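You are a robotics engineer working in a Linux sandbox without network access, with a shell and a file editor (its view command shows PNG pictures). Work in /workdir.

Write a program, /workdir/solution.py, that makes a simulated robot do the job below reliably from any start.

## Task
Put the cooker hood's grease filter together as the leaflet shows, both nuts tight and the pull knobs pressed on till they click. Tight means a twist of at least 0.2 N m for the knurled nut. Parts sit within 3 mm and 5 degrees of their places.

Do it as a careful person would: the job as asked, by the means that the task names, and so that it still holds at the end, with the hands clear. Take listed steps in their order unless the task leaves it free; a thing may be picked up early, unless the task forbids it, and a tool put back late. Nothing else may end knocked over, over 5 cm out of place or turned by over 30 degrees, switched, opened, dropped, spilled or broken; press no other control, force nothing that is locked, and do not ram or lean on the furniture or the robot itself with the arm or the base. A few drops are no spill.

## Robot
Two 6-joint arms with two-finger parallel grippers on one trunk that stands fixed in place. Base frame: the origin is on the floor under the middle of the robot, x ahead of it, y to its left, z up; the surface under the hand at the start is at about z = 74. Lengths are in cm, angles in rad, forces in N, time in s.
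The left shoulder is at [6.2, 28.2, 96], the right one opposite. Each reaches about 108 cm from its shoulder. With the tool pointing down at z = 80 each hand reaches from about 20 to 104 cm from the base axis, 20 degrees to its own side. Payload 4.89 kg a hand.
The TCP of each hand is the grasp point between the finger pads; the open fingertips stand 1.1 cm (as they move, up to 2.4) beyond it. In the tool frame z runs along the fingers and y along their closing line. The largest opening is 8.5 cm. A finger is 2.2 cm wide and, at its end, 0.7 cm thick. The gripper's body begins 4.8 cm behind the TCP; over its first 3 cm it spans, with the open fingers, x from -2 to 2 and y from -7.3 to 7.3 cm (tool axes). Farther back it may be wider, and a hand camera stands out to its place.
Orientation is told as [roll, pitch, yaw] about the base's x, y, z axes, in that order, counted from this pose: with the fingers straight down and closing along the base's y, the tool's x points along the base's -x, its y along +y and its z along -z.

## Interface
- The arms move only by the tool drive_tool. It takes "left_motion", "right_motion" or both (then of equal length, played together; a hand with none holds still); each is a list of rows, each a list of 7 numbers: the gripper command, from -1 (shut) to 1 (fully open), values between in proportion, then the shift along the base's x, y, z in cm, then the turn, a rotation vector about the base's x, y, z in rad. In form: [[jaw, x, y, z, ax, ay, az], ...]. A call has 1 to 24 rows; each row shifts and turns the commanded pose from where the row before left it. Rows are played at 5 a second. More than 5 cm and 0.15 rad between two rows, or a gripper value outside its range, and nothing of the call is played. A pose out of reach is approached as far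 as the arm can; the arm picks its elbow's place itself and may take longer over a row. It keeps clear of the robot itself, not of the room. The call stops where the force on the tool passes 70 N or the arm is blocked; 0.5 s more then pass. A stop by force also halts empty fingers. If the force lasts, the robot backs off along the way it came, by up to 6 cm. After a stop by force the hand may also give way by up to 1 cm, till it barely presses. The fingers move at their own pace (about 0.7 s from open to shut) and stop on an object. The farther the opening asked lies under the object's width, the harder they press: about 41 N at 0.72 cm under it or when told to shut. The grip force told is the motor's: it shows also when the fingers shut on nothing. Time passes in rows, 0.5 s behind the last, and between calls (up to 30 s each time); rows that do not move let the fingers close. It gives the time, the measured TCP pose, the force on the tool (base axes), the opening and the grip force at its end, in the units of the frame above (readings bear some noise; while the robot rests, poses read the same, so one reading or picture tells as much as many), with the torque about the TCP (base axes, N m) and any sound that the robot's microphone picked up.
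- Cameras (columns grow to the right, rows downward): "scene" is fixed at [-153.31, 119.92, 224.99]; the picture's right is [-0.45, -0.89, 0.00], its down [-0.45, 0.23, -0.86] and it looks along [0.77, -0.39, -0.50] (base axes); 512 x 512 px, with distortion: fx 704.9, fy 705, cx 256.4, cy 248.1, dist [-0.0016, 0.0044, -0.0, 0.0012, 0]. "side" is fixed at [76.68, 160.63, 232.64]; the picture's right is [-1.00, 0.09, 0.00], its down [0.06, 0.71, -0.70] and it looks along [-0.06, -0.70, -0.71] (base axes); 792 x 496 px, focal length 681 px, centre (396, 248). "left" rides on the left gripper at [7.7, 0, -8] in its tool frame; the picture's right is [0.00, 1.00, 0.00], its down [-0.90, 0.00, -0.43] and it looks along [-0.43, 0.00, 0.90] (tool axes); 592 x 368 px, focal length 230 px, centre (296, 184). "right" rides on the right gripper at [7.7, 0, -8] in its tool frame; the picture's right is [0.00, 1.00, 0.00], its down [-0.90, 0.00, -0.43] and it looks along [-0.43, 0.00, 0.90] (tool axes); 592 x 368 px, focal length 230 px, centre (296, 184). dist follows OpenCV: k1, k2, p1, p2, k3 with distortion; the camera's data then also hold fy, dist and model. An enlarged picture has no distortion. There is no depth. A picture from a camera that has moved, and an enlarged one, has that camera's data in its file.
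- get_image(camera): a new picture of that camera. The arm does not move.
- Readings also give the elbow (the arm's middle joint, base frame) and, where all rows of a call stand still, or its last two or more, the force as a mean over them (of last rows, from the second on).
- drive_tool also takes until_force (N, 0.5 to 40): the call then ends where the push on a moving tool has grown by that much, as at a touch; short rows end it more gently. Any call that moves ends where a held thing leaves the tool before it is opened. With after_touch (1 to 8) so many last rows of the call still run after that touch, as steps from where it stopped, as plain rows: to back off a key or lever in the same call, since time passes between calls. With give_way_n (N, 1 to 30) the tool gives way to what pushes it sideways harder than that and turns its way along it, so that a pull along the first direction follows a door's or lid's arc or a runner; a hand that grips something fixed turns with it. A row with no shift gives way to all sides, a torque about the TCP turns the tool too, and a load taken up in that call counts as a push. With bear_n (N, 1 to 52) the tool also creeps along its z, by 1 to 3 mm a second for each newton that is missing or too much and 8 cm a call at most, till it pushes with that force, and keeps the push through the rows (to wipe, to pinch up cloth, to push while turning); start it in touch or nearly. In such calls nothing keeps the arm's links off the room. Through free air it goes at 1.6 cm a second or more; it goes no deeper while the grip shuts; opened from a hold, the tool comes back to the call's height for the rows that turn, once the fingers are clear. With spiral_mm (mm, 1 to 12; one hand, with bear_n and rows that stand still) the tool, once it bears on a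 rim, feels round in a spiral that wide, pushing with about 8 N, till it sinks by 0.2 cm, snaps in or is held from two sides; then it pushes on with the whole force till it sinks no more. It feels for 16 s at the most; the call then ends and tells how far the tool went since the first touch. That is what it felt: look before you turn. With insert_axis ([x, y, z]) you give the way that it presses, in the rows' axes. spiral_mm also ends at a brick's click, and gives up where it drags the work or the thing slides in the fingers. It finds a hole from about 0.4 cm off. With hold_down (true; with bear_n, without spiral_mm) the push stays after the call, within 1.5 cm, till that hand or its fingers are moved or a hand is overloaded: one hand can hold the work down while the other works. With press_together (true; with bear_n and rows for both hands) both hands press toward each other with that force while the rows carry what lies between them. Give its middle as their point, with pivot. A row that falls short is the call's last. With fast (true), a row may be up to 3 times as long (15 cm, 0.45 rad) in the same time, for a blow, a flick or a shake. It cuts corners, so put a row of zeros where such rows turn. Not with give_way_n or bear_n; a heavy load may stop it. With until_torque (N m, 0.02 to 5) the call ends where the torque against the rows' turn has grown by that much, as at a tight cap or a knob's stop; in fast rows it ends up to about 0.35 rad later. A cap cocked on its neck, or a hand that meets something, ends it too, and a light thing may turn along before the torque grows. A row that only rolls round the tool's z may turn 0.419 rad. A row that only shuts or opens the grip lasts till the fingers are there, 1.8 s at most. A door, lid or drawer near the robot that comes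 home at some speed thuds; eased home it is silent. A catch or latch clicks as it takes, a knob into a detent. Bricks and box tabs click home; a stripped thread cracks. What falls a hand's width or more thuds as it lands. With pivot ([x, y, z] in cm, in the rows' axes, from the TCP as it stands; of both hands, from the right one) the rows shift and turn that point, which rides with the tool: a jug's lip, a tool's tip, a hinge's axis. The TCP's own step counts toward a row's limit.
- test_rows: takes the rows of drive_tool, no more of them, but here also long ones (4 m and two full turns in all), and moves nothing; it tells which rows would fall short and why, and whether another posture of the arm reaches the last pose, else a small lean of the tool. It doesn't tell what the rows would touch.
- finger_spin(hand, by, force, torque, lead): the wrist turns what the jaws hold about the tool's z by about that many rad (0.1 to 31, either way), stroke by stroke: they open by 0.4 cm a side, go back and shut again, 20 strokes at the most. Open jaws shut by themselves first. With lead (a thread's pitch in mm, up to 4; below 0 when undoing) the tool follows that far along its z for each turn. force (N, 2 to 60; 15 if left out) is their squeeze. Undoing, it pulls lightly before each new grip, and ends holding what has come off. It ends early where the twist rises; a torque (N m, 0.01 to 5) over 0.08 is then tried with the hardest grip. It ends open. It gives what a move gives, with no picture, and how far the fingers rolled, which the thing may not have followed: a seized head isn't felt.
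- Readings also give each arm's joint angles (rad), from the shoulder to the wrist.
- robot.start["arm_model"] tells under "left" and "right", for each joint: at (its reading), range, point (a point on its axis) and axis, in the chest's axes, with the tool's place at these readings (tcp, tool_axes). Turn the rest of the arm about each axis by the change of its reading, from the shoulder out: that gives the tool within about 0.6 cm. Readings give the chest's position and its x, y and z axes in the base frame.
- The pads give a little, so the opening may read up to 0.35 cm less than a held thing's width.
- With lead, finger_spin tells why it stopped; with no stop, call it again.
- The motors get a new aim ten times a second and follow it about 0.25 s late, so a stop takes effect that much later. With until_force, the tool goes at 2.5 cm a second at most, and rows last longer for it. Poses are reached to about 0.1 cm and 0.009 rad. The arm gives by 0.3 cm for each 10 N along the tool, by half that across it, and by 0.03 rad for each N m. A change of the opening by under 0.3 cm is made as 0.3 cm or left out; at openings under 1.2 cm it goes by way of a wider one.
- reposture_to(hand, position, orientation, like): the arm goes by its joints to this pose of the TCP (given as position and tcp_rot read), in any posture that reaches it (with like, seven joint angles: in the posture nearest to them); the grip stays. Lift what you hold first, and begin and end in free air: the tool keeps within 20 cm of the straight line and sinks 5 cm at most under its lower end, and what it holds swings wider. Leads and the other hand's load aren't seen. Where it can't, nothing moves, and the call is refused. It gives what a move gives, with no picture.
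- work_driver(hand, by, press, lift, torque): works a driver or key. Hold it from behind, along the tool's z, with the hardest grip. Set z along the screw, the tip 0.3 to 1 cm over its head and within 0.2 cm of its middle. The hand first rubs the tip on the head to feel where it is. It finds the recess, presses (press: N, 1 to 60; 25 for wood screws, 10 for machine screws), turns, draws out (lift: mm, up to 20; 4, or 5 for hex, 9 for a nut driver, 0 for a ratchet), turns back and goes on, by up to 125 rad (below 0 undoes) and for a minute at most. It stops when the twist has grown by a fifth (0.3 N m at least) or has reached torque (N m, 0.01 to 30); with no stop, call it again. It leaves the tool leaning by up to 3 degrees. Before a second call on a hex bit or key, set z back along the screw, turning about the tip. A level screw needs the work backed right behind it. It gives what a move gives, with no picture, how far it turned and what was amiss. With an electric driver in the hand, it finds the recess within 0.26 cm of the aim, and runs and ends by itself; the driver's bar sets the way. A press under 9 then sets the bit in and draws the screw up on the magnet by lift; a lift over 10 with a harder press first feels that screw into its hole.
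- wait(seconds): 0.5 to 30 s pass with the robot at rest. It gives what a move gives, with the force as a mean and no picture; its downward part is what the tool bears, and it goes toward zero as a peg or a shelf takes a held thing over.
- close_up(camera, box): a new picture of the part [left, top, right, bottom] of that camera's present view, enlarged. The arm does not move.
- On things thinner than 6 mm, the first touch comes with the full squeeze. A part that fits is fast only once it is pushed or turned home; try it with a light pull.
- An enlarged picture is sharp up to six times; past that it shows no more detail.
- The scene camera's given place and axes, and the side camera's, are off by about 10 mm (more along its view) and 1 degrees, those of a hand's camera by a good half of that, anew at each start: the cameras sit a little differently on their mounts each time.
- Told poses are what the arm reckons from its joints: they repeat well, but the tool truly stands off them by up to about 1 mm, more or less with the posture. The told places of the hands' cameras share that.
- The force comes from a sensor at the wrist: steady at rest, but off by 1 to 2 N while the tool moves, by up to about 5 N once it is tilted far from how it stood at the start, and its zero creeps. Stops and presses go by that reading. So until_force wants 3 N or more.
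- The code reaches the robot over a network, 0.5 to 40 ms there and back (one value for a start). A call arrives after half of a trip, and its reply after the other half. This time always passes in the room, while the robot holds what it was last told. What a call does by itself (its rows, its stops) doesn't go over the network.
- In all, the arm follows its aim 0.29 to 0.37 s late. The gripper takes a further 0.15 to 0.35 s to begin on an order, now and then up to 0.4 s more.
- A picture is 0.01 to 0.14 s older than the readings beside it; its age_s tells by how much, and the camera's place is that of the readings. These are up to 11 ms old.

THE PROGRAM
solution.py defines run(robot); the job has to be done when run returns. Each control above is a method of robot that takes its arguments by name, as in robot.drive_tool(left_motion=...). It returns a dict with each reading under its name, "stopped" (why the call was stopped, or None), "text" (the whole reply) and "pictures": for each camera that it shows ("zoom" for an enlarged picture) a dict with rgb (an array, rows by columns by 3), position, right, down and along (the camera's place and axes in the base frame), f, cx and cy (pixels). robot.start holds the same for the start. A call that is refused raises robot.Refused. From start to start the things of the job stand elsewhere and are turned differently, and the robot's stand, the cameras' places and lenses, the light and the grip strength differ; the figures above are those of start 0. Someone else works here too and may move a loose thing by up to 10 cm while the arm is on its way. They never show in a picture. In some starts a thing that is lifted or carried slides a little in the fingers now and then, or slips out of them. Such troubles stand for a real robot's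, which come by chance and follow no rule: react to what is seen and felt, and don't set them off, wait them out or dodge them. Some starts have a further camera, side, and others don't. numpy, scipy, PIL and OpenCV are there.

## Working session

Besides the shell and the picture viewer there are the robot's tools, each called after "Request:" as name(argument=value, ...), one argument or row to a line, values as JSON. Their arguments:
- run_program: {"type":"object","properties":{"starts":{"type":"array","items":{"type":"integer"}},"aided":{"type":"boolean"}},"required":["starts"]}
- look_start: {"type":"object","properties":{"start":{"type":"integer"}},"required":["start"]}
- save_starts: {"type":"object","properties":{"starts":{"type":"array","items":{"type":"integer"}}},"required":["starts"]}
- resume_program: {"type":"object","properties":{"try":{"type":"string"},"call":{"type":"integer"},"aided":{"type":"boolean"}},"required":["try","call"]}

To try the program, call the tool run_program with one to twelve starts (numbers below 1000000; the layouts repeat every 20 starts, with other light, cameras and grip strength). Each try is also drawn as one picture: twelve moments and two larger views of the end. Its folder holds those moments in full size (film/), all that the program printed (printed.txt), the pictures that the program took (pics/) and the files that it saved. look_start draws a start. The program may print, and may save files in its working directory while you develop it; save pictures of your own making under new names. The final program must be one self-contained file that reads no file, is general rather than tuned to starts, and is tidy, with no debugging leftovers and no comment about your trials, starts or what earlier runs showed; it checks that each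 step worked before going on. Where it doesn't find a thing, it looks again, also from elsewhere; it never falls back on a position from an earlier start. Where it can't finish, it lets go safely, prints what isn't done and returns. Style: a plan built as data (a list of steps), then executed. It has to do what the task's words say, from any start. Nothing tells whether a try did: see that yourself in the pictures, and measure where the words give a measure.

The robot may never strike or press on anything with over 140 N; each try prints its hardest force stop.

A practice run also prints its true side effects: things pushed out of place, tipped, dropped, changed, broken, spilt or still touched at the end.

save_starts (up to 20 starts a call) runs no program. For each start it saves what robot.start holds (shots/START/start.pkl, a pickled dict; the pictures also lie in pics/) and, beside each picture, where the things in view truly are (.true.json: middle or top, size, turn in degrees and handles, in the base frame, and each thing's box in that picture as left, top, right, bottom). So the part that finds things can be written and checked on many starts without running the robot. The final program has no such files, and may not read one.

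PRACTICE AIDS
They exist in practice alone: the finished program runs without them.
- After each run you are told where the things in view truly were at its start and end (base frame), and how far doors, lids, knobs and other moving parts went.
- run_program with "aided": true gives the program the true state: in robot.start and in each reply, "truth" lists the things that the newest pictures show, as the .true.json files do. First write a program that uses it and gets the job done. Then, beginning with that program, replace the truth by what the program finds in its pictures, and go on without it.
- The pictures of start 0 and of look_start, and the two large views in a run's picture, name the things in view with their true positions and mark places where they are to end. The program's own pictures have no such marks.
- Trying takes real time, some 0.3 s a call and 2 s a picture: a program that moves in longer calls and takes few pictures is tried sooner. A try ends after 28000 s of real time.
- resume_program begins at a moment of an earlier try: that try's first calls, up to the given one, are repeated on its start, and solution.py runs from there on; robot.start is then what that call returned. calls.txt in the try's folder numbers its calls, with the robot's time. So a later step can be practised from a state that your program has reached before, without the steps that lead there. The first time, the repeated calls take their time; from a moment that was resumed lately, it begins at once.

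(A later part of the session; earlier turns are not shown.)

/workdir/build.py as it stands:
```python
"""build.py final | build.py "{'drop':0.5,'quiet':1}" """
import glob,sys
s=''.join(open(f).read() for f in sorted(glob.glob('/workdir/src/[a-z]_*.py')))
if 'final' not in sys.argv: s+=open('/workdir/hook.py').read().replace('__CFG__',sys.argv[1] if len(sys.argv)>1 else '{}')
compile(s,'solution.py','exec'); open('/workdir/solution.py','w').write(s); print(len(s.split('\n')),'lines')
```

Request:
run_program(
  starts=[22,23,26,27,29,33,37,39],
)

```text
start 22: the program ran to its end; ended at 1341 s after 734 calls; force stops 0; side effects: none; picture: runs/019_start22/film.png
truly, at the start (base frame, cm): filter frame middle [69.3, 6.6, 76.4], turned -83.0 degrees; grease trough middle [61.7, 26.8, 74.7], turned -92.0 degrees; grease trough middle [61.0, 32.5, 74.7], turned -90.0 degrees; grease trough middle [58.3, 41.3, 74.7], turned -122.0 degrees; grease trough middle [77.8, 25.7, 74.7], turned -94.0 degrees; grease trough middle [75.8, 39.1, 74.7], turned -137.0 degrees; grease trough middle [80.3, 52.6, 74.7], turned 115.0 degrees; baffle middle [62.9, -13.4, 74.7], turned -85.0 degrees; baffle middle [68.5, -21.4, 74.7], turned -82.0 degrees; baffle middle [63.8, -31.6, 74.7], turned -60.0 degrees; baffle middle [90.0, -11.0, 74.7], turned 176.0 degrees; baffle middle [82.9, -21.4, 74.7], turned -179.0 degrees; clamp bar middle [53.6, 6.1, 75.0], turned 97.0 degrees; knurled nut middle [78.4, -32.6, 74.7], turned 93.0 degrees; pull knob middle [86.2, 16.0, 75.4], turned 83.0 degrees; knurled nut middle [89.0, -25.3, 74.7], turned 153.0 degrees
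truly, at the end (base frame, cm): filter frame middle [69.5, 6.5, 76.4], turned -84.0 degrees; grease trough middle [68.8, 12.5, 75.1], turned -84.0 degrees; grease trough middle [69.3, 8.5, 75.1], turned -84.0 degrees; grease trough middle [70.1, 0.6, 75.1], turned -84.0 degrees; grease trough middle [68.3, 16.4, 75.1], turned -84.0 degrees; grease trough middle [69.7, 4.5, 75.1], turned -84.0 degrees; grease trough middle [70.5, -3.5, 75.1], turned 96.0 degrees; baffle middle [70.4, -1.5, 75.8], turned -84.0 degrees; baffle middle [69.9, 2.5, 75.8], turned -84.0 degrees; baffle middle [69.0, 10.4, 75.8], turned -84.0 degrees; baffle middle [68.6, 14.5, 75.8], turned 96.0 degrees; baffle middle [69.4, 6.5, 75.8], turned -84.0 degrees; clamp bar middle [69.5, 6.5, 77.5], turned 96.0 degrees; knurled nut middle [68.0, 19.9, 78.3], turned 43.0 degrees; pull knob middle [70.2, 0.5, 78.9], turned 89.0 degrees; knurled nut middle [70.9, -6.9, 78.1], turned -92.0 degrees
The filter is assembled.

start 23: the program ran to its end; ended at 1113 s after 520 calls; force stops 0; side effects: none; picture: runs/019_start23/film.png
truly, at the start (base frame, cm): filter frame middle [69.4, -1.7, 76.4], turned -90.0 degrees; grease trough middle [52.9, 18.7, 74.7], turned -83.0 degrees; grease trough middle [55.3, 25.0, 74.7], turned 81.0 degrees; grease trough middle [57.1, 36.8, 74.7], turned -179.0 degrees; grease trough middle [70.1, 19.0, 74.7], turned -85.0 degrees; grease trough middle [95.7, 28.0, 74.7], turned 172.0 degrees; grease trough middle [74.0, 29.4, 74.7], turned 43.0 degrees; baffle middle [61.6, -21.3, 74.7], turned 96.0 degrees; baffle middle [72.8, -39.6, 74.7], turned -133.0 degrees; baffle middle [54.6, -35.2, 74.7], turned -20.0 degrees; baffle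 middle [69.2, -28.6, 74.7], turned -85.0 degrees; baffle middle [88.3, -40.0, 74.7], turned -173.0 degrees; clamp bar middle [48.8, -2.3, 75.0], turned -93.0 degrees; knurled nut middle [62.5, -38.8, 74.7], turned 175.0 degrees; pull knob middle [75.2, 46.2, 75.4], turned 79.0 degrees; knurled nut middle [81.9, -8.4, 74.7], turned 134.0 degrees
truly, at the end (base frame, cm): filter frame middle [69.2, -1.5, 76.4], turned -90.0 degrees; grease trough middle [69.3, 4.6, 75.1], turned -90.0 degrees; grease trough middle [69.3, 0.6, 75.1], turned 90.0 degrees; grease trough middle [69.2, -11.5, 75.1], turned -90.0 degrees; grease trough middle [69.3, 8.6, 75.1], turned -90.0 degrees; grease trough middle [69.2, -7.5, 75.1], turned 90.0 degrees; grease trough middle [69.2, -3.4, 75.1], turned 90.0 degrees; baffle middle [69.2, -9.5, 75.8], turned 90.0 degrees; baffle middle [69.3, 2.6, 75.8], turned -90.0 degrees; baffle middle [69.3, -1.5, 75.8], turned -90.0 degrees; baffle middle [69.2, -5.5, 75.8], turned -90.0 degrees; baffle middle [69.3, 6.6, 75.8], turned -90.0 degrees; clamp bar middle [69.3, -1.5, 77.5], turned -90.0 degrees; knurled nut middle [69.2, 12.0, 78.3], turned 79.0 degrees; pull knob middle [69.3, 4.5, 78.9], turned 78.0 degrees; knurled nut middle [69.1, -15.0, 78.1], turned -118.0 degrees
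The filter is assembled.

start 26: the program ran to its end; ended at 1308 s after 687 calls; force stops 0; side effects: none; picture: runs/019_start26/film.png
truly, at the start (base frame, cm): filter frame middle [70.6, 5.7, 76.4], turned -93.0 degrees; grease trough middle [66.1, 54.1, 74.7], turned -86.0 degrees; grease trough middle [52.8, 4.4, 74.7], turned 178.0 degrees; grease trough middle [67.8, 37.4, 74.7], turned -66.0 degrees; grease trough middle [85.1, 25.5, 74.7], turned -85.0 degrees; grease trough middle [62.3, 47.4, 74.7], turned 74.0 degrees; grease trough middle [85.3, 44.6, 74.7], turned 104.0 degrees; baffle middle [60.5, -15.7, 74.7], turned -97.0 degrees; baffle middle [69.0, -21.7, 74.7], turned -95.0 degrees; baffle middle [70.9, -33.9, 74.7], turned -160.0 degrees; baffle middle [80.5, -14.3, 74.7], turned -82.0 degrees; baffle middle [95.3, -30.1, 74.7], turned -46.0 degrees; clamp bar middle [57.7, 6.0, 75.0], turned -90.0 degrees; knurled nut middle [88.5, -2.4, 74.7], turned -69.0 degrees; pull knob middle [53.8, 25.2, 75.4], turned -65.0 degrees; knurled nut middle [52.9, -31.8, 74.7], turned -14.0 degrees
truly, at the end (base frame, cm): filter frame middle [70.5, 5.6, 76.4], turned -93.0 degrees; grease trough middle [69.9, -4.4, 75.1], turned -93.0 degrees; grease trough middle [71.1, 15.5, 75.1], turned 87.0 degrees; grease trough middle [70.7, 7.6, 75.1], turned -93.0 degrees; grease trough middle [70.9, 11.6, 75.1], turned -93.0 degrees; grease trough middle [70.2, -0.3, 75.1], turned 87.0 degrees; grease trough middle [70.4, 3.7, 75.1], turned 87.0 degrees; baffle middle [70.4, 1.6, 75.8], turned -93.0 degrees; baffle middle [70.6, 5.6, 75.8], turned -93.0 degrees; baffle middle [70.7, 9.5, 75.8], turned -93.0 degrees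; baffle middle [70.0, -2.4, 75.8], turned -93.0 degrees; baffle middle [71.0, 13.6, 75.8], turned -93.0 degrees; clamp bar middle [70.6, 5.5, 77.5], turned -93.0 degrees; knurled nut middle [71.3, 19.1, 78.3], turned -32.0 degrees; pull knob middle [70.3, -0.5, 78.9], turned -69.0 degrees; knurled nut middle [69.8, -7.9, 78.1], turned 92.0 degrees
The filter is assembled.

start 27: the program ran to its end; ended at 1231 s after 618 calls; force stops 0; side effects: none; picture: runs/019_start27/film.png
truly, at the start (base frame, cm): filter frame middle [70.5, 7.6, 76.4], turned -86.0 degrees; grease trough middle [68.7, 31.0, 74.7], turned -84.0 degrees; grease trough middle [61.0, 37.5, 74.7], turned -90.0 degrees; grease trough middle [64.1, 48.1, 74.7], turned 162.0 degrees; grease trough middle [87.6, 15.2, 74.7], turned 10.0 degrees; grease trough middle [84.4, 44.7, 74.7], turned 73.0 degrees; grease trough middle [61.6, 63.0, 74.7], turned -60.0 degrees; baffle middle [60.5, -11.0, 74.7], turned -90.0 degrees; baffle middle [55.9, -24.2, 74.7], turned 165.0 degrees; baffle middle [69.6, -33.9, 74.7], turned 112.0 degrees; baffle middle [91.8, -27.5, 74.7], turned 43.0 degrees; baffle middle [84.8, -16.4, 74.7], turned -89.0 degrees; clamp bar middle [52.8, 13.0, 75.0], turned -94.0 degrees; knurled nut middle [69.5, -20.9, 74.7], turned 97.0 degrees; pull knob middle [96.9, 41.0, 75.4], turned 140.0 degrees; knurled nut middle [83.6, 0.2, 74.7], turned -12.0 degrees
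truly, at the end (base frame, cm): filter frame middle [70.3, 7.6, 76.4], turned -86.0 degrees; grease trough middle [69.8, 13.7, 75.1], turned -86.0 degrees; grease trough middle [70.2, 9.6, 75.1], turned -86.0 degrees; grease trough middle [70.8, 1.6, 75.1], turned 94.0 degrees; grease trough middle [69.6, 17.6, 75.1], turned 94.0 degrees; grease trough middle [70.5, 5.6, 75.1], turned 94.0 degrees; grease trough middle [71.1, -2.4, 75.1], turned -86.0 degrees; baffle middle [70.9, -0.4, 75.8], turned -86.0 degrees; baffle middle [70.3, 7.6, 75.8], turned 94.0 degrees; baffle middle [69.7, 15.6, 75.8], turned 94.0 degrees; baffle middle [70.1, 11.6, 75.8], turned 94.0 degrees; baffle middle [70.6, 3.6, 75.8], turned -86.0 degrees; clamp bar middle [70.4, 7.6, 77.5], turned -86.0 degrees; knurled nut middle [69.3, 21.1, 78.3], turned 42.0 degrees; pull knob middle [70.8, 1.6, 78.9], turned 146.0 degrees; knurled nut middle [71.3, -5.9, 78.1], turned 101.0 degrees
The filter is assembled.

start 29: the program ran to its end; ended at 1190 s after 597 calls; force stops 0; side effects: none; picture: runs/019_start29/film.png
truly, at the start (base frame, cm): filter frame middle [57.5, 7.6, 76.4], turned -97.0 degrees; grease trough middle [37.9, 15.6, 74.7], turned -11.0 degrees; grease trough middle [52.0, 51.3, 74.7], turned -112.0 degrees; grease trough middle [72.3, 54.4, 74.7], turned 75.0 degrees; grease trough middle [68.6, 26.6, 74.7], turned -93.0 degrees; grease trough middle [53.5, 38.2, 74.7], turned 86.0 degrees; grease trough middle [82.4, 36.1, 74.7], turned 135.0 degrees; baffle middle [73.2, 3.0, 74.7], turned 18.0 degrees; baffle middle [56.9, -23.5, 74.7], turned -72.0 degrees; baffle middle [44.3, -36.9, 74.7], turned 153.0 degrees; baffle middle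 [60.8, -13.1, 74.7], turned -78.0 degrees; baffle middle [73.6, -36.1, 74.7], turned 2.0 degrees; clamp bar middle [43.3, 11.9, 75.0], turned 89.0 degrees; knurled nut middle [75.5, -24.0, 74.7], turned 89.0 degrees; pull knob middle [63.9, 46.6, 75.4], turned -9.0 degrees; knurled nut middle [41.2, -10.3, 74.7], turned -90.0 degrees
truly, at the end (base frame, cm): filter frame middle [57.5, 7.6, 76.4], turned -97.0 degrees; grease trough middle [58.7, 17.6, 75.1], turned -97.0 degrees; grease trough middle [56.8, 1.7, 75.1], turned -97.0 degrees; grease trough middle [56.3, -2.3, 75.1], turned 83.0 degrees; grease trough middle [58.2, 13.6, 75.1], turned -97.0 degrees; grease trough middle [57.8, 9.6, 75.1], turned 83.0 degrees; grease trough middle [57.3, 5.6, 75.1], turned 83.0 degrees; baffle middle [56.5, -0.3, 75.8], turned 83.0 degrees; baffle middle [57.5, 7.5, 75.8], turned -97.0 degrees; baffle middle [58.0, 11.5, 75.8], turned 83.0 degrees; baffle middle [57.0, 3.7, 75.8], turned -97.0 degrees; baffle middle [58.5, 15.5, 75.8], turned 83.0 degrees; clamp bar middle [57.6, 7.6, 77.5], turned 83.0 degrees; knurled nut middle [59.1, 21.0, 78.3], turned -4.0 degrees; pull knob middle [58.3, 13.5, 78.9], turned -17.0 degrees; knurled nut middle [55.9, -5.8, 78.1], turned 15.0 degrees
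The filter is assembled.

start 33: the program ran to its end; ended at 1085 s after 502 calls; force stops 0; side effects: none; picture: runs/019_start33/film.png
truly, at the start (base frame, cm): filter frame middle [73.4, 2.5, 76.4], turned 97.0 degrees; grease trough middle [58.1, 24.6, 74.7], turned -70.0 degrees; grease trough middle [58.4, 32.9, 74.7], turned -78.0 degrees; grease trough middle [61.0, 39.0, 74.7], turned -90.0 degrees; grease trough middle [76.3, 26.9, 74.7], turned -101.0 degrees; grease trough middle [74.9, 50.1, 74.7], turned 81.0 degrees; grease trough middle [90.9, 39.8, 74.7], turned 162.0 degrees; baffle middle [93.4, -29.8, 74.7], turned 111.0 degrees; baffle middle [66.9, -42.2, 74.7], turned 105.0 degrees; baffle middle [64.1, -23.9, 74.7], turned -173.0 degrees; baffle middle [82.0, -17.5, 74.7], turned -90.0 degrees; baffle middle [79.5, -22.5, 74.7], turned -90.0 degrees; clamp bar middle [55.9, 2.9, 75.0], turned 97.0 degrees; knurled nut middle [53.4, -21.3, 74.7], turned 131.0 degrees; pull knob middle [61.0, 45.4, 75.4], turned -31.0 degrees; knurled nut middle [79.7, -37.0, 74.7], turned 167.0 degrees
truly, at the end (base frame, cm): filter frame middle [73.3, 2.9, 76.4], turned 97.0 degrees; grease trough middle [72.6, 8.9, 75.1], turned -83.0 degrees; grease trough middle [73.1, 4.9, 75.1], turned -83.0 degrees; grease trough middle [73.6, 1.0, 75.1], turned -83.0 degrees; grease trough middle [72.2, 12.9, 75.1], turned -83.0 degrees; grease trough middle [74.4, -7.0, 75.1], turned 97.0 degrees; grease trough middle [74.1, -3.0, 75.1], turned 97.0 degrees; baffle middle [72.9, 6.8, 75.8], turned 97.0 degrees; baffle middle [72.4, 10.9, 75.8], turned 97.0 degrees; baffle middle [73.3, 2.8, 75.8], turned -84.0 degrees;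 baffle middle [74.3, -5.0, 75.8], turned -84.0 degrees; baffle middle [73.8, -1.1, 75.8], turned -84.0 degrees; clamp bar middle [73.4, 2.8, 77.5], turned 96.0 degrees; knurled nut middle [74.9, -10.5, 78.1], turned -113.0 degrees; pull knob middle [72.8, 8.7, 78.9], turned -25.0 degrees; knurled nut middle [71.8, 16.3, 78.2], turned 54.0 degrees
The filter is assembled.

start 37: the program ran to its end; ended at 1575 s after 968 calls; force stops 0; side effects: none; picture: runs/019_start37/film.png
truly, at the start (base frame, cm): filter frame middle [84.5, -6.7, 76.4], turned -82.0 degrees; grease trough middle [66.3, 12.4, 74.7], turned -91.0 degrees; grease trough middle [67.0, 22.7, 74.7], turned -93.0 degrees; grease trough middle [59.3, 36.0, 74.7], turned -2.0 degrees; grease trough middle [70.4, 33.8, 74.7], turned -174.0 degrees; grease trough middle [91.8, 37.5, 74.7], turned -100.0 degrees; grease trough middle [85.6, 20.2, 74.7], turned 141.0 degrees; baffle middle [65.8, -28.0, 74.7], turned -88.0 degrees; baffle middle [68.4, -10.8, 74.7], turned -2.0 degrees; baffle middle [71.5, -53.7, 74.7], turned 122.0 degrees; baffle middle [85.2, -26.2, 74.7], turned -83.0 degrees; baffle middle [72.4, -37.0, 74.7], turned -79.0 degrees; clamp bar middle [60.1, -7.7, 75.0], turned -103.0 degrees; knurled nut middle [85.6, -37.7, 74.7], turned 68.0 degrees; pull knob middle [64.8, 37.6, 75.4], turned -138.0 degrees; knurled nut middle [106.7, -31.5, 74.7], turned 150.0 degrees
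truly, at the end (base frame, cm): filter frame middle [84.5, -6.7, 76.4], turned -82.0 degrees; grease trough middle [83.2, 3.3, 75.1], turned -82.0 degrees; grease trough middle [84.3, -4.7, 75.1], turned -82.0 degrees; grease trough middle [85.9, -16.5, 75.1], turned 98.0 degrees; grease trough middle [84.7, -8.6, 75.1], turned -82.0 degrees; grease trough middle [85.3, -12.6, 75.1], turned 98.0 degrees; grease trough middle [83.7, -0.8, 75.1], turned 98.0 degrees; baffle middle [84.6, -6.6, 75.8], turned -82.0 degrees; baffle middle [85.7, -14.6, 75.8], turned -82.0 degrees; baffle middle [83.4, 1.3, 75.8], turned 98.0 degrees; baffle middle [85.1, -10.6, 75.8], turned -82.0 degrees; baffle middle [84.0, -2.7, 75.8], turned -82.0 degrees; clamp bar middle [84.6, -6.6, 77.5], turned -82.0 degrees; knurled nut middle [86.4, -20.0, 78.1], turned -176.0 degrees; pull knob middle [83.8, -0.7, 78.9], turned -132.0 degrees; knurled nut middle [82.7, 6.7, 78.3], turned 78.0 degrees
The filter is assembled.

start 39: the program ran to its end; ended at 1424 s after 808 calls; force stops 0; side effects: none; picture: runs/019_start39/film.png
truly, at the start (base frame, cm): filter frame middle [71.5, 1.2, 76.4], turned -92.0 degrees; grease trough middle [61.0, 19.7, 74.7], turned -89.0 degrees; grease trough middle [62.4, 25.9, 74.7], turned -83.0 degrees; grease trough middle [60.6, 36.5, 74.7], turned -104.0 degrees; grease trough middle [80.8, 24.4, 74.7], turned -67.0 degrees; grease trough middle [85.6, -0.1, 74.7], turned -4.0 degrees; grease trough middle [75.2, 52.0, 74.7], turned -112.0 degrees; baffle middle [61.4, -21.8, 74.7], turned -97.0 degrees; baffle middle [59.0, -28.1, 74.7], turned 98.0 degrees; baffle middle [59.7, -35.0, 74.7], turned -95.0 degrees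; baffle middle [89.0, -32.5, 74.7], turned -76.0 degrees; baffle middle [89.8, -24.9, 74.7], turned -88.0 degrees; clamp bar middle [55.0, 0.2, 75.0], turned 70.0 degrees; knurled nut middle [80.1, -47.7, 74.7], turned 141.0 degrees; pull knob middle [74.9, 43.5, 75.4], turned -164.0 degrees; knurled nut middle [74.8, -40.8, 74.7], turned -7.0 degrees
truly, at the end (base frame, cm): filter frame middle [71.5, 1.4, 76.4], turned -92.0 degrees; grease trough middle [71.7, 7.4, 75.1], turned -92.0 degrees; grease trough middle [71.4, -0.5, 75.1], turned -92.0 degrees; grease trough middle [71.4, -4.7, 75.1], turned -92.0 degrees; grease trough middle [71.6, 3.4, 75.1], turned -92.0 degrees; grease trough middle [71.8, 11.4, 75.1], turned -92.0 degrees; grease trough middle [71.1, -8.6, 75.1], turned -92.0 degrees; baffle middle [71.3, -6.6, 75.8], turned -92.0 degrees; baffle middle [71.4, 1.4, 75.8], turned 88.0 degrees; baffle middle [71.7, 9.4, 75.8], turned -92.0 degrees; baffle middle [71.5, 5.4, 75.8], turned -92.0 degrees; baffle middle [71.4, -2.6, 75.8], turned -91.0 degrees; clamp bar middle [71.6, 1.4, 77.5], turned 88.0 degrees; knurled nut middle [71.9, 14.9, 78.3], turned 104.0 degrees; pull knob middle [71.8, 7.4, 78.9], turned -167.0 degrees; knurled nut middle [71.1, -12.1, 78.1], turned 101.0 degrees
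The filter is assembled.
```

```bash
cd /workdir; for s in 22 23 26 27 29 33 37 39; do echo "== $s"; grep -E "^(PRINT|STRAY|DROP)" runs/019_start$s/dev.txt | cut -c1-190; grep -c snap runs/019_start$s/dev.txt; grep STEP runs/019_start$s/dev.txt | tail -1; done
```

```text
== 22
PRINT baffle at -4: the baffle is not where it was
STRAY#0 pinpoint baffle 6 views 9s [90.79, -1.83, 73.97, -0.01, -0.0, -1.63] at [90.8, -1.9, 74.7] [[0.188, 0.637], [0.188, 0.636], [0.118, 0.426]]
STRAY#1 pinpoint baffle 6 views 9s [58.0, -16.52, 74.04, -0.04, -0.0, -1.58] at [58.0, -16.5, 74.1] [[0.254, 0.662], [0.253, 0.663], [0.142, 0.339]]
STRAY#2 pinpoint knob 6 views 10s [60.4, -11.66, 74.09, -0.0, 0.0, -0.91] at [60.5, -11.5, 74.0] [[0.248, 0.575], [0.244, 0.574], [0.24, 0.57]]
PRINT The filter is assembled.
2
STEP knob at +6 call 640 mem 373 cpu 116
== 23
PRINT The filter is assembled.
2
STEP knob at +6 call 490 mem 303 cpu 55
== 26
PRINT trough at +6: the trough is not where it was
STRAY#0 pinpoint trough 6 views 9s [84.55, 30.59, 74.04, 0.0, 0.0, -3.06] at [84.4, 30.6, 74.7] [[0.294, 0.641], [0.291, 0.643], [0.291, 0.641]]
STRAY#1 pinpoint nut 6 views 9s [61.43, -11.5, 74.01, 0.01, 0.01, -1.79] at [61.5, -11.5, 74.0] [[0.197, 0.747], [0.197, 0.743], [0.194, 0.733]]
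PRINT The filter is assembled.
2
STEP knob at +6 call 654 mem 369 cpu 115
== 27
PRINT trough at +10: the trough is not where it was
STRAY#0 pinpoint trough 6 views 9s [86.75, 6.68, 73.92, -0.02, 0.0, 1.74] at [86.7, 6.7, 74.6] [[0.24, 0.531], [0.24, 0.53], [0.235, 0.531]]
PRINT The filter is assembled.
2
STEP knob at +6 call 589 mem 370 cpu 102
== 29
PRINT trough at +2: the trough is not where it was
STRAY#0 pinpoint trough 6 views 9s [44.76, 38.47, 74.02, -0.01, -0.0, -0.08] at [44.8, 38.5, 75.3] [[0.309, 0.62], [0.309, 0.619], [0.309, 0.619]]
PRINT The filter is assembled.
2
STEP knob at +6 call 567 mem 373 cpu 103
== 33
PRINT The filter is assembled.
2
STEP knob at +6 call 472 mem 306 cpu 55
== 37
STRAY#0 pinpoint trough 6 views 9s [61.53, 16.0, 73.98, 0.01, -0.0, -1.57] at [61.5, 16.0, 73.9] [[0.248, 0.58], [0.247, 0.581], [0.247, 0.579]]
STRAY#1 pinpoint trough 6 views 9s [61.58, 16.06, 73.97, -0.01, 0.0, 1.57] at [61.5, 16.0, 73.9] [[0.256, 0.62], [0.256, 0.619], [0.256, 0.618]]
PRINT trough at -10: the fingers did not close on the trough
STRAY#2 pinpoint trough 6 views 8s [58.14, 41.99, 73.99, 0.01, -0.0, -1.62] at [58.3, 42.0, 74.2] [[0.268, 0.579], [0.268, 0.578], [0.267, 0.578]]
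STRAY#3 pinpoint trough 6 views 9s [61.5, 15.98, 73.95, 0.01, -0.0, -1.57] at [61.5, 16.0, 73.9] [[0.255, 0.631], [0.254, 0.63], [0.254, 0.631]]
STRAY#4 pinpoint nut 6 views 10s [66.51, 0.88, 73.9, -0.02, 0.01, 1.97] at [66.5, 1.0, 74.1] [[0.193, 0.692], [0.19, 0.685], [0.19, 0.686]]
STRAY#5 pinpoint knob 6 views 9s [66.46, 0.97, 73.9, -0.0, -0.0, 2.25] at [66.5, 1.0, 73.9] [[0.247, 0.613], [0.242, 0.614], [0.241, 0.614]]
PRINT The filter is assembled.
2
STEP knob at +6 call 936 mem 364 cpu 163
== 39
PRINT trough at +6: the trough is not where it was
STRAY#0 pinpoint trough 6 views 9s [55.21, 19.86, 73.98, 0.0, 0.0, 0.02] at [55.2, 19.9, 74.7] [[0.213, 0.693], [0.213, 0.693], [0.213, 0.693]]
PRINT trough at +6: the trough slipped out of the fingers
STRAY#1 pinpoint trough 6 views 9s [55.16, 20.24, 73.95, 0.0, -0.0, -3.04] at [57.8, 17.2, 81.2] [[0.209, 0.652], [0.209, 0.65], [0.209, 0.65]]
PRINT baffle at +4: the baffle slipped out of the fingers
STRAY#2 pinpoint baffle 6 views 9s [85.6, -26.26, 74.12, 0.02, -0.0, -2.91] at [81.9, -19.8, 81.4] [[0.223, 0.581], [0.222, 0.581], [0.131, 0.349]]
PRINT The filter is assembled.
2
STEP knob at +6 call 778 mem 375 cpu 131
```

View /workdir/runs/019_start37/film.png

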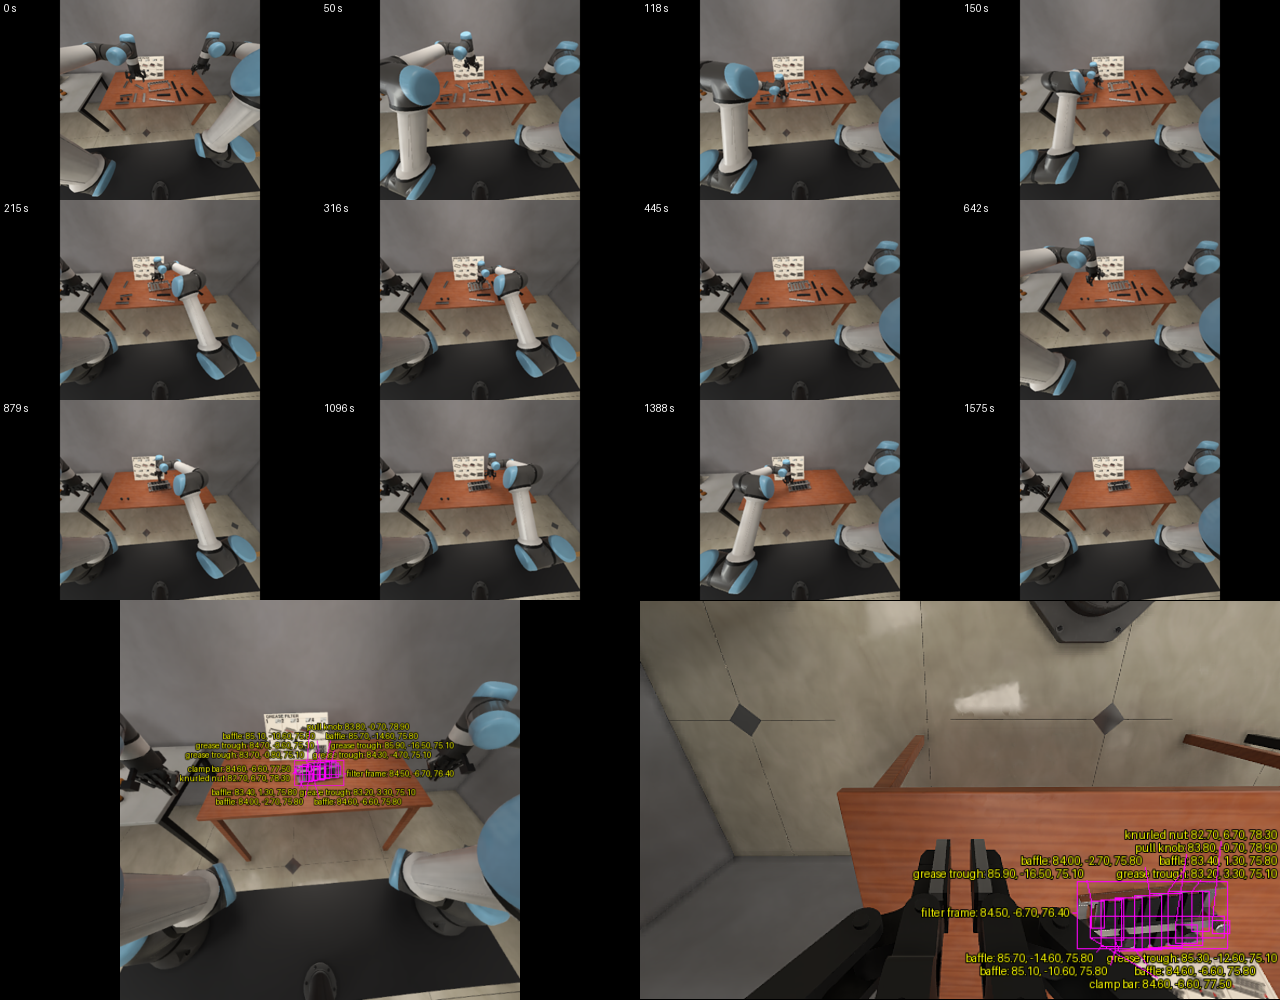

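```bash
cd /workdir; grep -ho "'heard': '[^']*'" runs/019_start*/dev.txt | sort | uniq -c; cp -r src tmp/src_v4; python3 build.py "{'scenario':[('bar',0,1.0,0),('nut',-0.6,1.2,1),('nut',-0.6,1.0,1)],'quiet':1}"
```

```text
     16 'heard': 'snap'
1626 lines
```

Request:
run_program(
  starts=[15,18,3,12],
)

```text
start 15: the program ran to its end; ended at 502 s after 389 calls; force stops 0; side effects: none; picture: runs/020_start15/film.png
truly, at the start (base frame, cm): filter frame middle [76.5, -9.4, 76.4], turned 91.0 degrees; grease trough middle [56.2, 33.7, 74.7], turned -139.0 degrees; grease trough middle [82.8, 21.0, 74.7], turned -155.0 degrees; grease trough middle [85.8, 43.4, 74.7], turned -83.0 degrees; grease trough middle [78.4, 9.5, 74.7], turned -100.0 degrees; grease trough middle [71.4, 43.2, 74.7], turned -138.0 degrees; grease trough middle [62.0, 15.2, 74.7], turned 97.0 degrees; baffle middle [64.9, -29.4, 74.7], turned -106.0 degrees; baffle middle [60.2, -36.3, 74.7], turned -91.0 degrees; baffle middle [55.5, -50.7, 74.7], turned 6.0 degrees; baffle middle [77.7, -37.4, 74.7], turned -4.0 degrees; baffle middle [93.4, -44.0, 74.7], turned 168.0 degrees; clamp bar middle [56.5, -4.9, 75.0], turned -100.0 degrees; knurled nut middle [83.0, -28.5, 74.7], turned -20.0 degrees; pull knob middle [90.6, 30.3, 75.4], turned 17.0 degrees; knurled nut middle [72.9, -55.8, 74.7], turned 140.0 degrees
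truly, at the end (base frame, cm): filter frame middle [76.5, -9.4, 76.4], turned 91.0 degrees; grease trough middle [56.2, 33.7, 74.7], turned -139.0 degrees; grease trough middle [82.8, 21.0, 74.7], turned -155.0 degrees; grease trough middle [85.8, 43.4, 74.7], turned -83.0 degrees; grease trough middle [78.4, 9.5, 74.7], turned -100.0 degrees; grease trough middle [71.4, 43.2, 74.7], turned -138.0 degrees; grease trough middle [62.0, 15.2, 74.7], turned 97.0 degrees; baffle middle [64.9, -29.4, 74.7], turned -106.0 degrees; baffle middle [60.2, -36.3, 74.7], turned -91.0 degrees; baffle middle [55.5, -50.7, 74.7], turned 6.0 degrees; baffle middle [77.7, -37.4, 74.7], turned -4.0 degrees; baffle middle [93.4, -44.0, 74.7], turned 168.0 degrees; clamp bar middle [55.9, -6.4, 75.0], turned -90.0 degrees; pull knob middle [90.6, 30.3, 75.4], turned 17.0 degrees; knurled nut middle [60.6, 0.2, 74.7], turned -82.0 degrees; pull knob middle [74.6, 19.5, 75.4], turned 177.0 degrees

start 18: the program ran to its end; ended at 466 s after 347 calls; force stops 0; side effects: none; picture: runs/020_start18/film.png
truly, at the start (base frame, cm): filter frame middle [59.1, 5.4, 76.4], turned -88.0 degrees; grease trough middle [41.1, 22.1, 74.7], turned -45.0 degrees; grease trough middle [46.0, 32.5, 74.7], turned -90.0 degrees; grease trough middle [43.3, 50.9, 74.7], turned -59.0 degrees; grease trough middle [69.8, 24.5, 74.7], turned -92.0 degrees; grease trough middle [63.4, 34.4, 74.7], turned 118.0 degrees; grease trough middle [56.2, 49.3, 74.7], turned 6.0 degrees; baffle middle [48.8, -42.3, 74.7], turned -71.0 degrees; baffle middle [78.2, -39.8, 74.7], turned 114.0 degrees; baffle middle [49.3, -22.2, 74.7], turned -30.0 degrees; baffle middle [67.5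, -15.5, 74.7], turned -107.0 degrees; baffle middle [64.5, -22.5, 74.7], turned -90.0 degrees; clamp bar middle [36.8, -2.2, 75.0], turned -84.0 degrees; knurled nut middle [59.9, -32.7, 74.7], turned -51.0 degrees; pull knob middle [46.5, 42.4, 75.4], turned 100.0 degrees; knurled nut middle [64.7, -27.3, 74.7], turned -10.0 degrees
truly, at the end (base frame, cm): filter frame middle [59.1, 5.4, 76.4], turned -88.0 degrees; grease trough middle [41.1, 22.1, 74.7], turned -45.0 degrees; grease trough middle [46.0, 32.5, 74.7], turned -90.0 degrees; grease trough middle [43.3, 50.9, 74.7], turned -59.0 degrees; grease trough middle [69.8, 24.5, 74.7], turned -92.0 degrees; grease trough middle [63.4, 34.4, 74.7], turned 118.0 degrees; grease trough middle [56.2, 49.3, 74.7], turned 6.0 degrees; baffle middle [48.8, -42.3, 74.7], turned -71.0 degrees; baffle middle [78.2, -39.8, 74.7], turned 114.0 degrees; baffle middle [49.3, -22.2, 74.7], turned -30.0 degrees; baffle middle [67.5, -15.5, 74.7], turned -107.0 degrees; baffle middle [64.5, -22.5, 74.7], turned -90.0 degrees; clamp bar middle [41.2, -2.3, 75.0], turned 91.0 degrees; knurled nut middle [42.4, 15.4, 74.7], turned 71.0 degrees; pull knob middle [46.5, 42.4, 75.4], turned 100.0 degrees; knurled nut middle [64.7, -27.3, 74.7], turned -10.0 degrees

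start 3: the program ran to its end; ended at 574 s after 431 calls; force stops 0; side effects: none; picture: runs/020_start3/film.png
truly, at the start (base frame, cm): filter frame middle [69.4, -1.7, 76.4], turned -90.0 degrees; grease trough middle [52.9, 18.7, 74.7], turned -83.0 degrees; grease trough middle [55.3, 25.0, 74.7], turned 81.0 degrees; grease trough middle [57.1, 36.8, 74.7], turned -179.0 degrees; grease trough middle [70.1, 19.0, 74.7], turned -85.0 degrees; grease trough middle [95.7, 28.0, 74.7], turned 172.0 degrees; grease trough middle [74.0, 29.4, 74.7], turned 43.0 degrees; baffle middle [61.6, -21.3, 74.7], turned 96.0 degrees; baffle middle [72.8, -39.6, 74.7], turned -133.0 degrees; baffle middle [54.6, -35.2, 74.7], turned -20.0 degrees; baffle middle [69.2, -28.6, 74.7], turned -85.0 degrees; baffle middle [88.3, -40.0, 74.7], turned -173.0 degrees; clamp bar middle [48.8, -2.3, 75.0], turned -93.0 degrees; knurled nut middle [62.5, -38.8, 74.7], turned 175.0 degrees; pull knob middle [75.2, 46.2, 75.4], turned 79.0 degrees; knurled nut middle [81.9, -8.4, 74.7], turned 134.0 degrees
truly, at the end (base frame, cm): filter frame middle [69.4, -1.7, 76.4], turned -90.0 degrees; grease trough middle [52.9, 18.7, 74.7], turned -83.0 degrees; grease trough middle [55.2, 24.9, 74.7], turned 81.0 degrees; grease trough middle [57.1, 36.8, 74.7], turned -179.0 degrees; grease trough middle [70.1, 18.9, 74.7], turned -85.0 degrees; grease trough middle [95.7, 28.0, 74.7], turned 172.0 degrees; grease trough middle [74.2, 29.8, 74.7], turned 39.0 degrees; baffle middle [61.6, -21.3, 74.7], turned 96.0 degrees; baffle middle [72.8, -39.6, 74.7], turned -133.0 degrees; baffle middle [54.6, -35.2, 74.7], turned -20.0 degrees; baffle middle [69.2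, -28.6, 74.7], turned -85.0 degrees; baffle middle [88.3, -40.0, 74.7], turned -173.0 degrees; clamp bar middle [50.7, -1.6, 75.0], turned -90.0 degrees; knurled nut middle [66.9, 23.2, 74.7], turned 160.0 degrees; pull knob middle [75.2, 46.2, 75.4], turned 79.0 degrees; knurled nut middle [81.9, -8.4, 74.7], turned 134.0 degrees

start 12: the program ran to its end; ended at 693 s after 510 calls; force stops 0; side effects: none; picture: runs/020_start12/film.png
truly, at the start (base frame, cm): filter frame middle [71.0, 0.3, 76.4], turned -86.0 degrees; grease trough middle [61.7, 21.2, 74.7], turned -92.0 degrees; grease trough middle [66.9, 39.5, 74.7], turned 91.0 degrees; grease trough middle [58.9, 31.2, 74.7], turned 122.0 degrees; grease trough middle [77.7, 21.1, 74.7], turned -105.0 degrees; grease trough middle [78.6, 28.4, 74.7], turned -94.0 degrees; grease trough middle [76.2, 34.4, 74.7], turned -94.0 degrees; baffle middle [61.3, -20.6, 74.7], turned -71.0 degrees; baffle middle [60.5, -27.5, 74.7], turned -90.0 degrees; baffle middle [73.0, -37.5, 74.7], turned 79.0 degrees; baffle middle [82.0, -19.4, 74.7], turned -85.0 degrees; baffle middle [89.9, -27.4, 74.7], turned 78.0 degrees; clamp bar middle [55.2, 1.2, 75.0], turned -100.0 degrees; knurled nut middle [84.5, -7.2, 74.7], turned 56.0 degrees; pull knob middle [74.5, 46.0, 75.4], turned 129.0 degrees; knurled nut middle [86.1, -36.1, 74.7], turned -140.0 degrees
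truly, at the end (base frame, cm): filter frame middle [71.0, 0.3, 76.4], turned -86.0 degrees; grease trough middle [61.7, 21.2, 74.7], turned -92.0 degrees; grease trough middle [66.9, 39.5, 74.7], turned 91.0 degrees; grease trough middle [58.9, 31.2, 74.7], turned 122.0 degrees; grease trough middle [77.7, 21.1, 74.7], turned -105.0 degrees; grease trough middle [78.6, 28.4, 74.7], turned -94.0 degrees; grease trough middle [76.2, 34.4, 74.7], turned -94.0 degrees; baffle middle [61.3, -20.6, 74.7], turned -71.0 degrees; baffle middle [60.5, -27.5, 74.7], turned -90.0 degrees; baffle middle [73.0, -37.5, 74.7], turned 79.0 degrees; baffle middle [82.0, -19.4, 74.7], turned -85.0 degrees; baffle middle [89.9, -27.4, 74.7], turned 78.0 degrees; clamp bar middle [57.3, 1.0, 75.0], turned 90.0 degrees; knurled nut middle [86.1, 1.8, 74.7], turned 85.0 degrees; pull knob middle [74.5, 46.0, 75.4], turned 129.0 degrees; knurled nut middle [86.2, -4.1, 74.7], turned -7.0 degrees
```

```bash
cd /workdir; for s in 15 18 3 12; do echo "== $s"; grep -E "^(PRINT|STRAY|DROP|STEP)" runs/020_start$s/dev.txt | cut -c1-170; done
```

```text
== 15
STEP bar [0, 1.0, 0] 111
STRAY#0 pinpoint bar 6 views 11s [55.81, -6.38, 74.06, 0.01, -0.0, -1.57] at [56.5, -6.5, 80.3] [[0.355, 0.574], [0.354, 0.575], [0.355, 0.573]]
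PRINT bar [0, 1.0, 0] True 0
STEP nut [-0.6, 1.2, 1] 201
STRAY#1 pinpoint nut 6 views 9s [60.4, 3.23, 73.96, -0.03, -0.0, 1.44] at [61.5, 1.0, 86.4] [[0.171, 0.557], [0.173, 0.546], [0.169, 0.553]]
PRINT nut [-0.6, 1.2, 1] True 0
STEP nut [-0.6, 1.0, 1] 294
STRAY#2 pinpoint nut 6 views 9s [60.67, 0.2, 73.95, -0.0, -0.03, -0.21] at [61.6, 1.1, 80.6] [[0.164, 0.559], [0.165, 0.552], [0.163, 0.553]]
PRINT nut [-0.6, 1.0, 1] True 0
== 18
STEP bar [0, 1.0, 0] 76
STRAY#0 pinpoint bar 6 views 11s [41.18, -2.28, 74.07, -0.01, 0.0, -1.55] at [41.6, -1.6, 80.3] [[0.418, 0.691], [0.418, 0.69], [0.418, 0.69]]
PRINT bar [0, 1.0, 0] True 0
STEP nut [-0.6, 1.2, 1] 167
PRINT the fingers did not close on the nut
STRAY#1 pinpoint nut 6 views 8s [52.13, -28.66, 74.09, 0.0, 0.01, -2.55] at [52.1, -28.6, 75.0] [[0.203, 0.754], [0.203, 0.75], [0.201, 0.754]]
PRINT nut [-0.6, 1.2, 1] True 0
STEP nut [-0.6, 1.0, 1] 253
STRAY#2 pinpoint nut 6 views 9s [42.46, 15.38, 74.0, 0.02, 0.01, -2.12] at [44.0, 16.0, 80.7] [[0.188, 0.639], [0.184, 0.64], [0.182, 0.632]]
PRINT nut [-0.6, 1.0, 1] True 0
== 3
STEP bar [0, 1.0, 0] 76
STRAY#0 pinpoint bar 6 views 11s [51.15, -1.5, 75.21, -1.57, -0.0, -1.57] at [51.5, -1.5, 80.3] [[0.143, 0.498], [0.142, 0.494], [0.082, 0.352]]
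STRAY#1 pinpoint bar 6 views 11s [50.84, -1.59, 74.12, 0.0, -0.0, -1.57] at [51.5, -1.5, 74.1] [[0.389, 0.618], [0.389, 0.617], [0.389, 0.617]]
PRINT bar [0, 1.0, 0] True 1
STEP nut [-0.6, 1.2, 1] 206
STRAY#2 pinpoint nut 6 views 9s [66.04, 33.54, 73.97, -0.02, -0.01, 0.92] at [69.1, 25.9, 86.5] [[0.158, 0.516], [0.159, 0.511], [0.157, 0.509]]
PRINT nut [-0.6, 1.2, 1] True 0
STEP nut [-0.6, 1.0, 1] 302
PRINT the left hand does not reach so far
STRAY#3 pinpoint nut 6 views 10s [66.31, 21.78, 75.26, -1.55, -0.65, 2.11] at [66.4, 25.9, 80.6] [[0.091, 0.337], [0.04, 0.224], [0.033, 0.197]]
STRAY#4 pinpoint nut 6 views 9s [67.01, 23.14, 74.0, 0.02, -0.02, -1.3] at [65.7, 24.4, 75.3] [[0.162, 0.521], [0.159, 0.521], [0.16, 0.509]]
PRINT nut [-0.6, 1.0, 1] True 1
== 12
STEP bar [0, 1.0, 0] 109
STRAY#0 pinpoint bar 6 views 10s [57.33, 0.95, 73.98, -0.01, 0.0, -1.57] at [56.6, 0.9, 80.2] [[0.377, 0.651], [0.376, 0.651], [0.376, 0.651]]
PRINT bar [0, 1.0, 0] True 0
STEP nut [-0.6, 1.2, 1] 201
STRAY#1 pinpoint nut 6 views 10s [85.12, 4.81, 75.28, -1.53, 1.35, -0.16] at [86.5, 0.9, 86.2] [[0.137, 0.62], [0.045, 0.225], [0.048, 0.176]]
STRAY#2 pinpoint nut 6 views 9s [86.11, 1.78, 73.99, 0.0, -0.01, -0.47] at [86.5, 1.1, 74.0] [[0.184, 0.708], [0.108, 0.29], [0.103, 0.293]]
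PRINT nut [-0.6, 1.2, 1] True 1
STEP nut [-0.6, 1.0, 1] 344
STRAY#3 pinpoint nut 6 views 6s None at [86.5, 1.0, 74.9] []
STRAY#4 pinpoint nut 6 views 9s [58.24, -34.23, 75.44, -1.54, -0.15, -1.56] at [59.0, -34.0, 80.8] [[0.091, 0.532], [0.048, 0.198], [0.035, 0.216]]
STRAY#5 pinpoint nut 6 views 9s [86.27, -4.07, 74.06, 0.01, 0.02, -2.58] at [86.5, -4.0, 74.1] [[0.186, 0.631], [0.107, 0.272], [0.101, 0.254]]
PRINT nut [-0.6, 1.0, 1] True 1
```

```bash
cd /workdir; python3 build.py "{'drop':{'trough':0.2,'baffle':0.25,'bar':0.5,'nut':0.4,'knob':0.4},'quiet':1}"
```

```text
1626 lines
```

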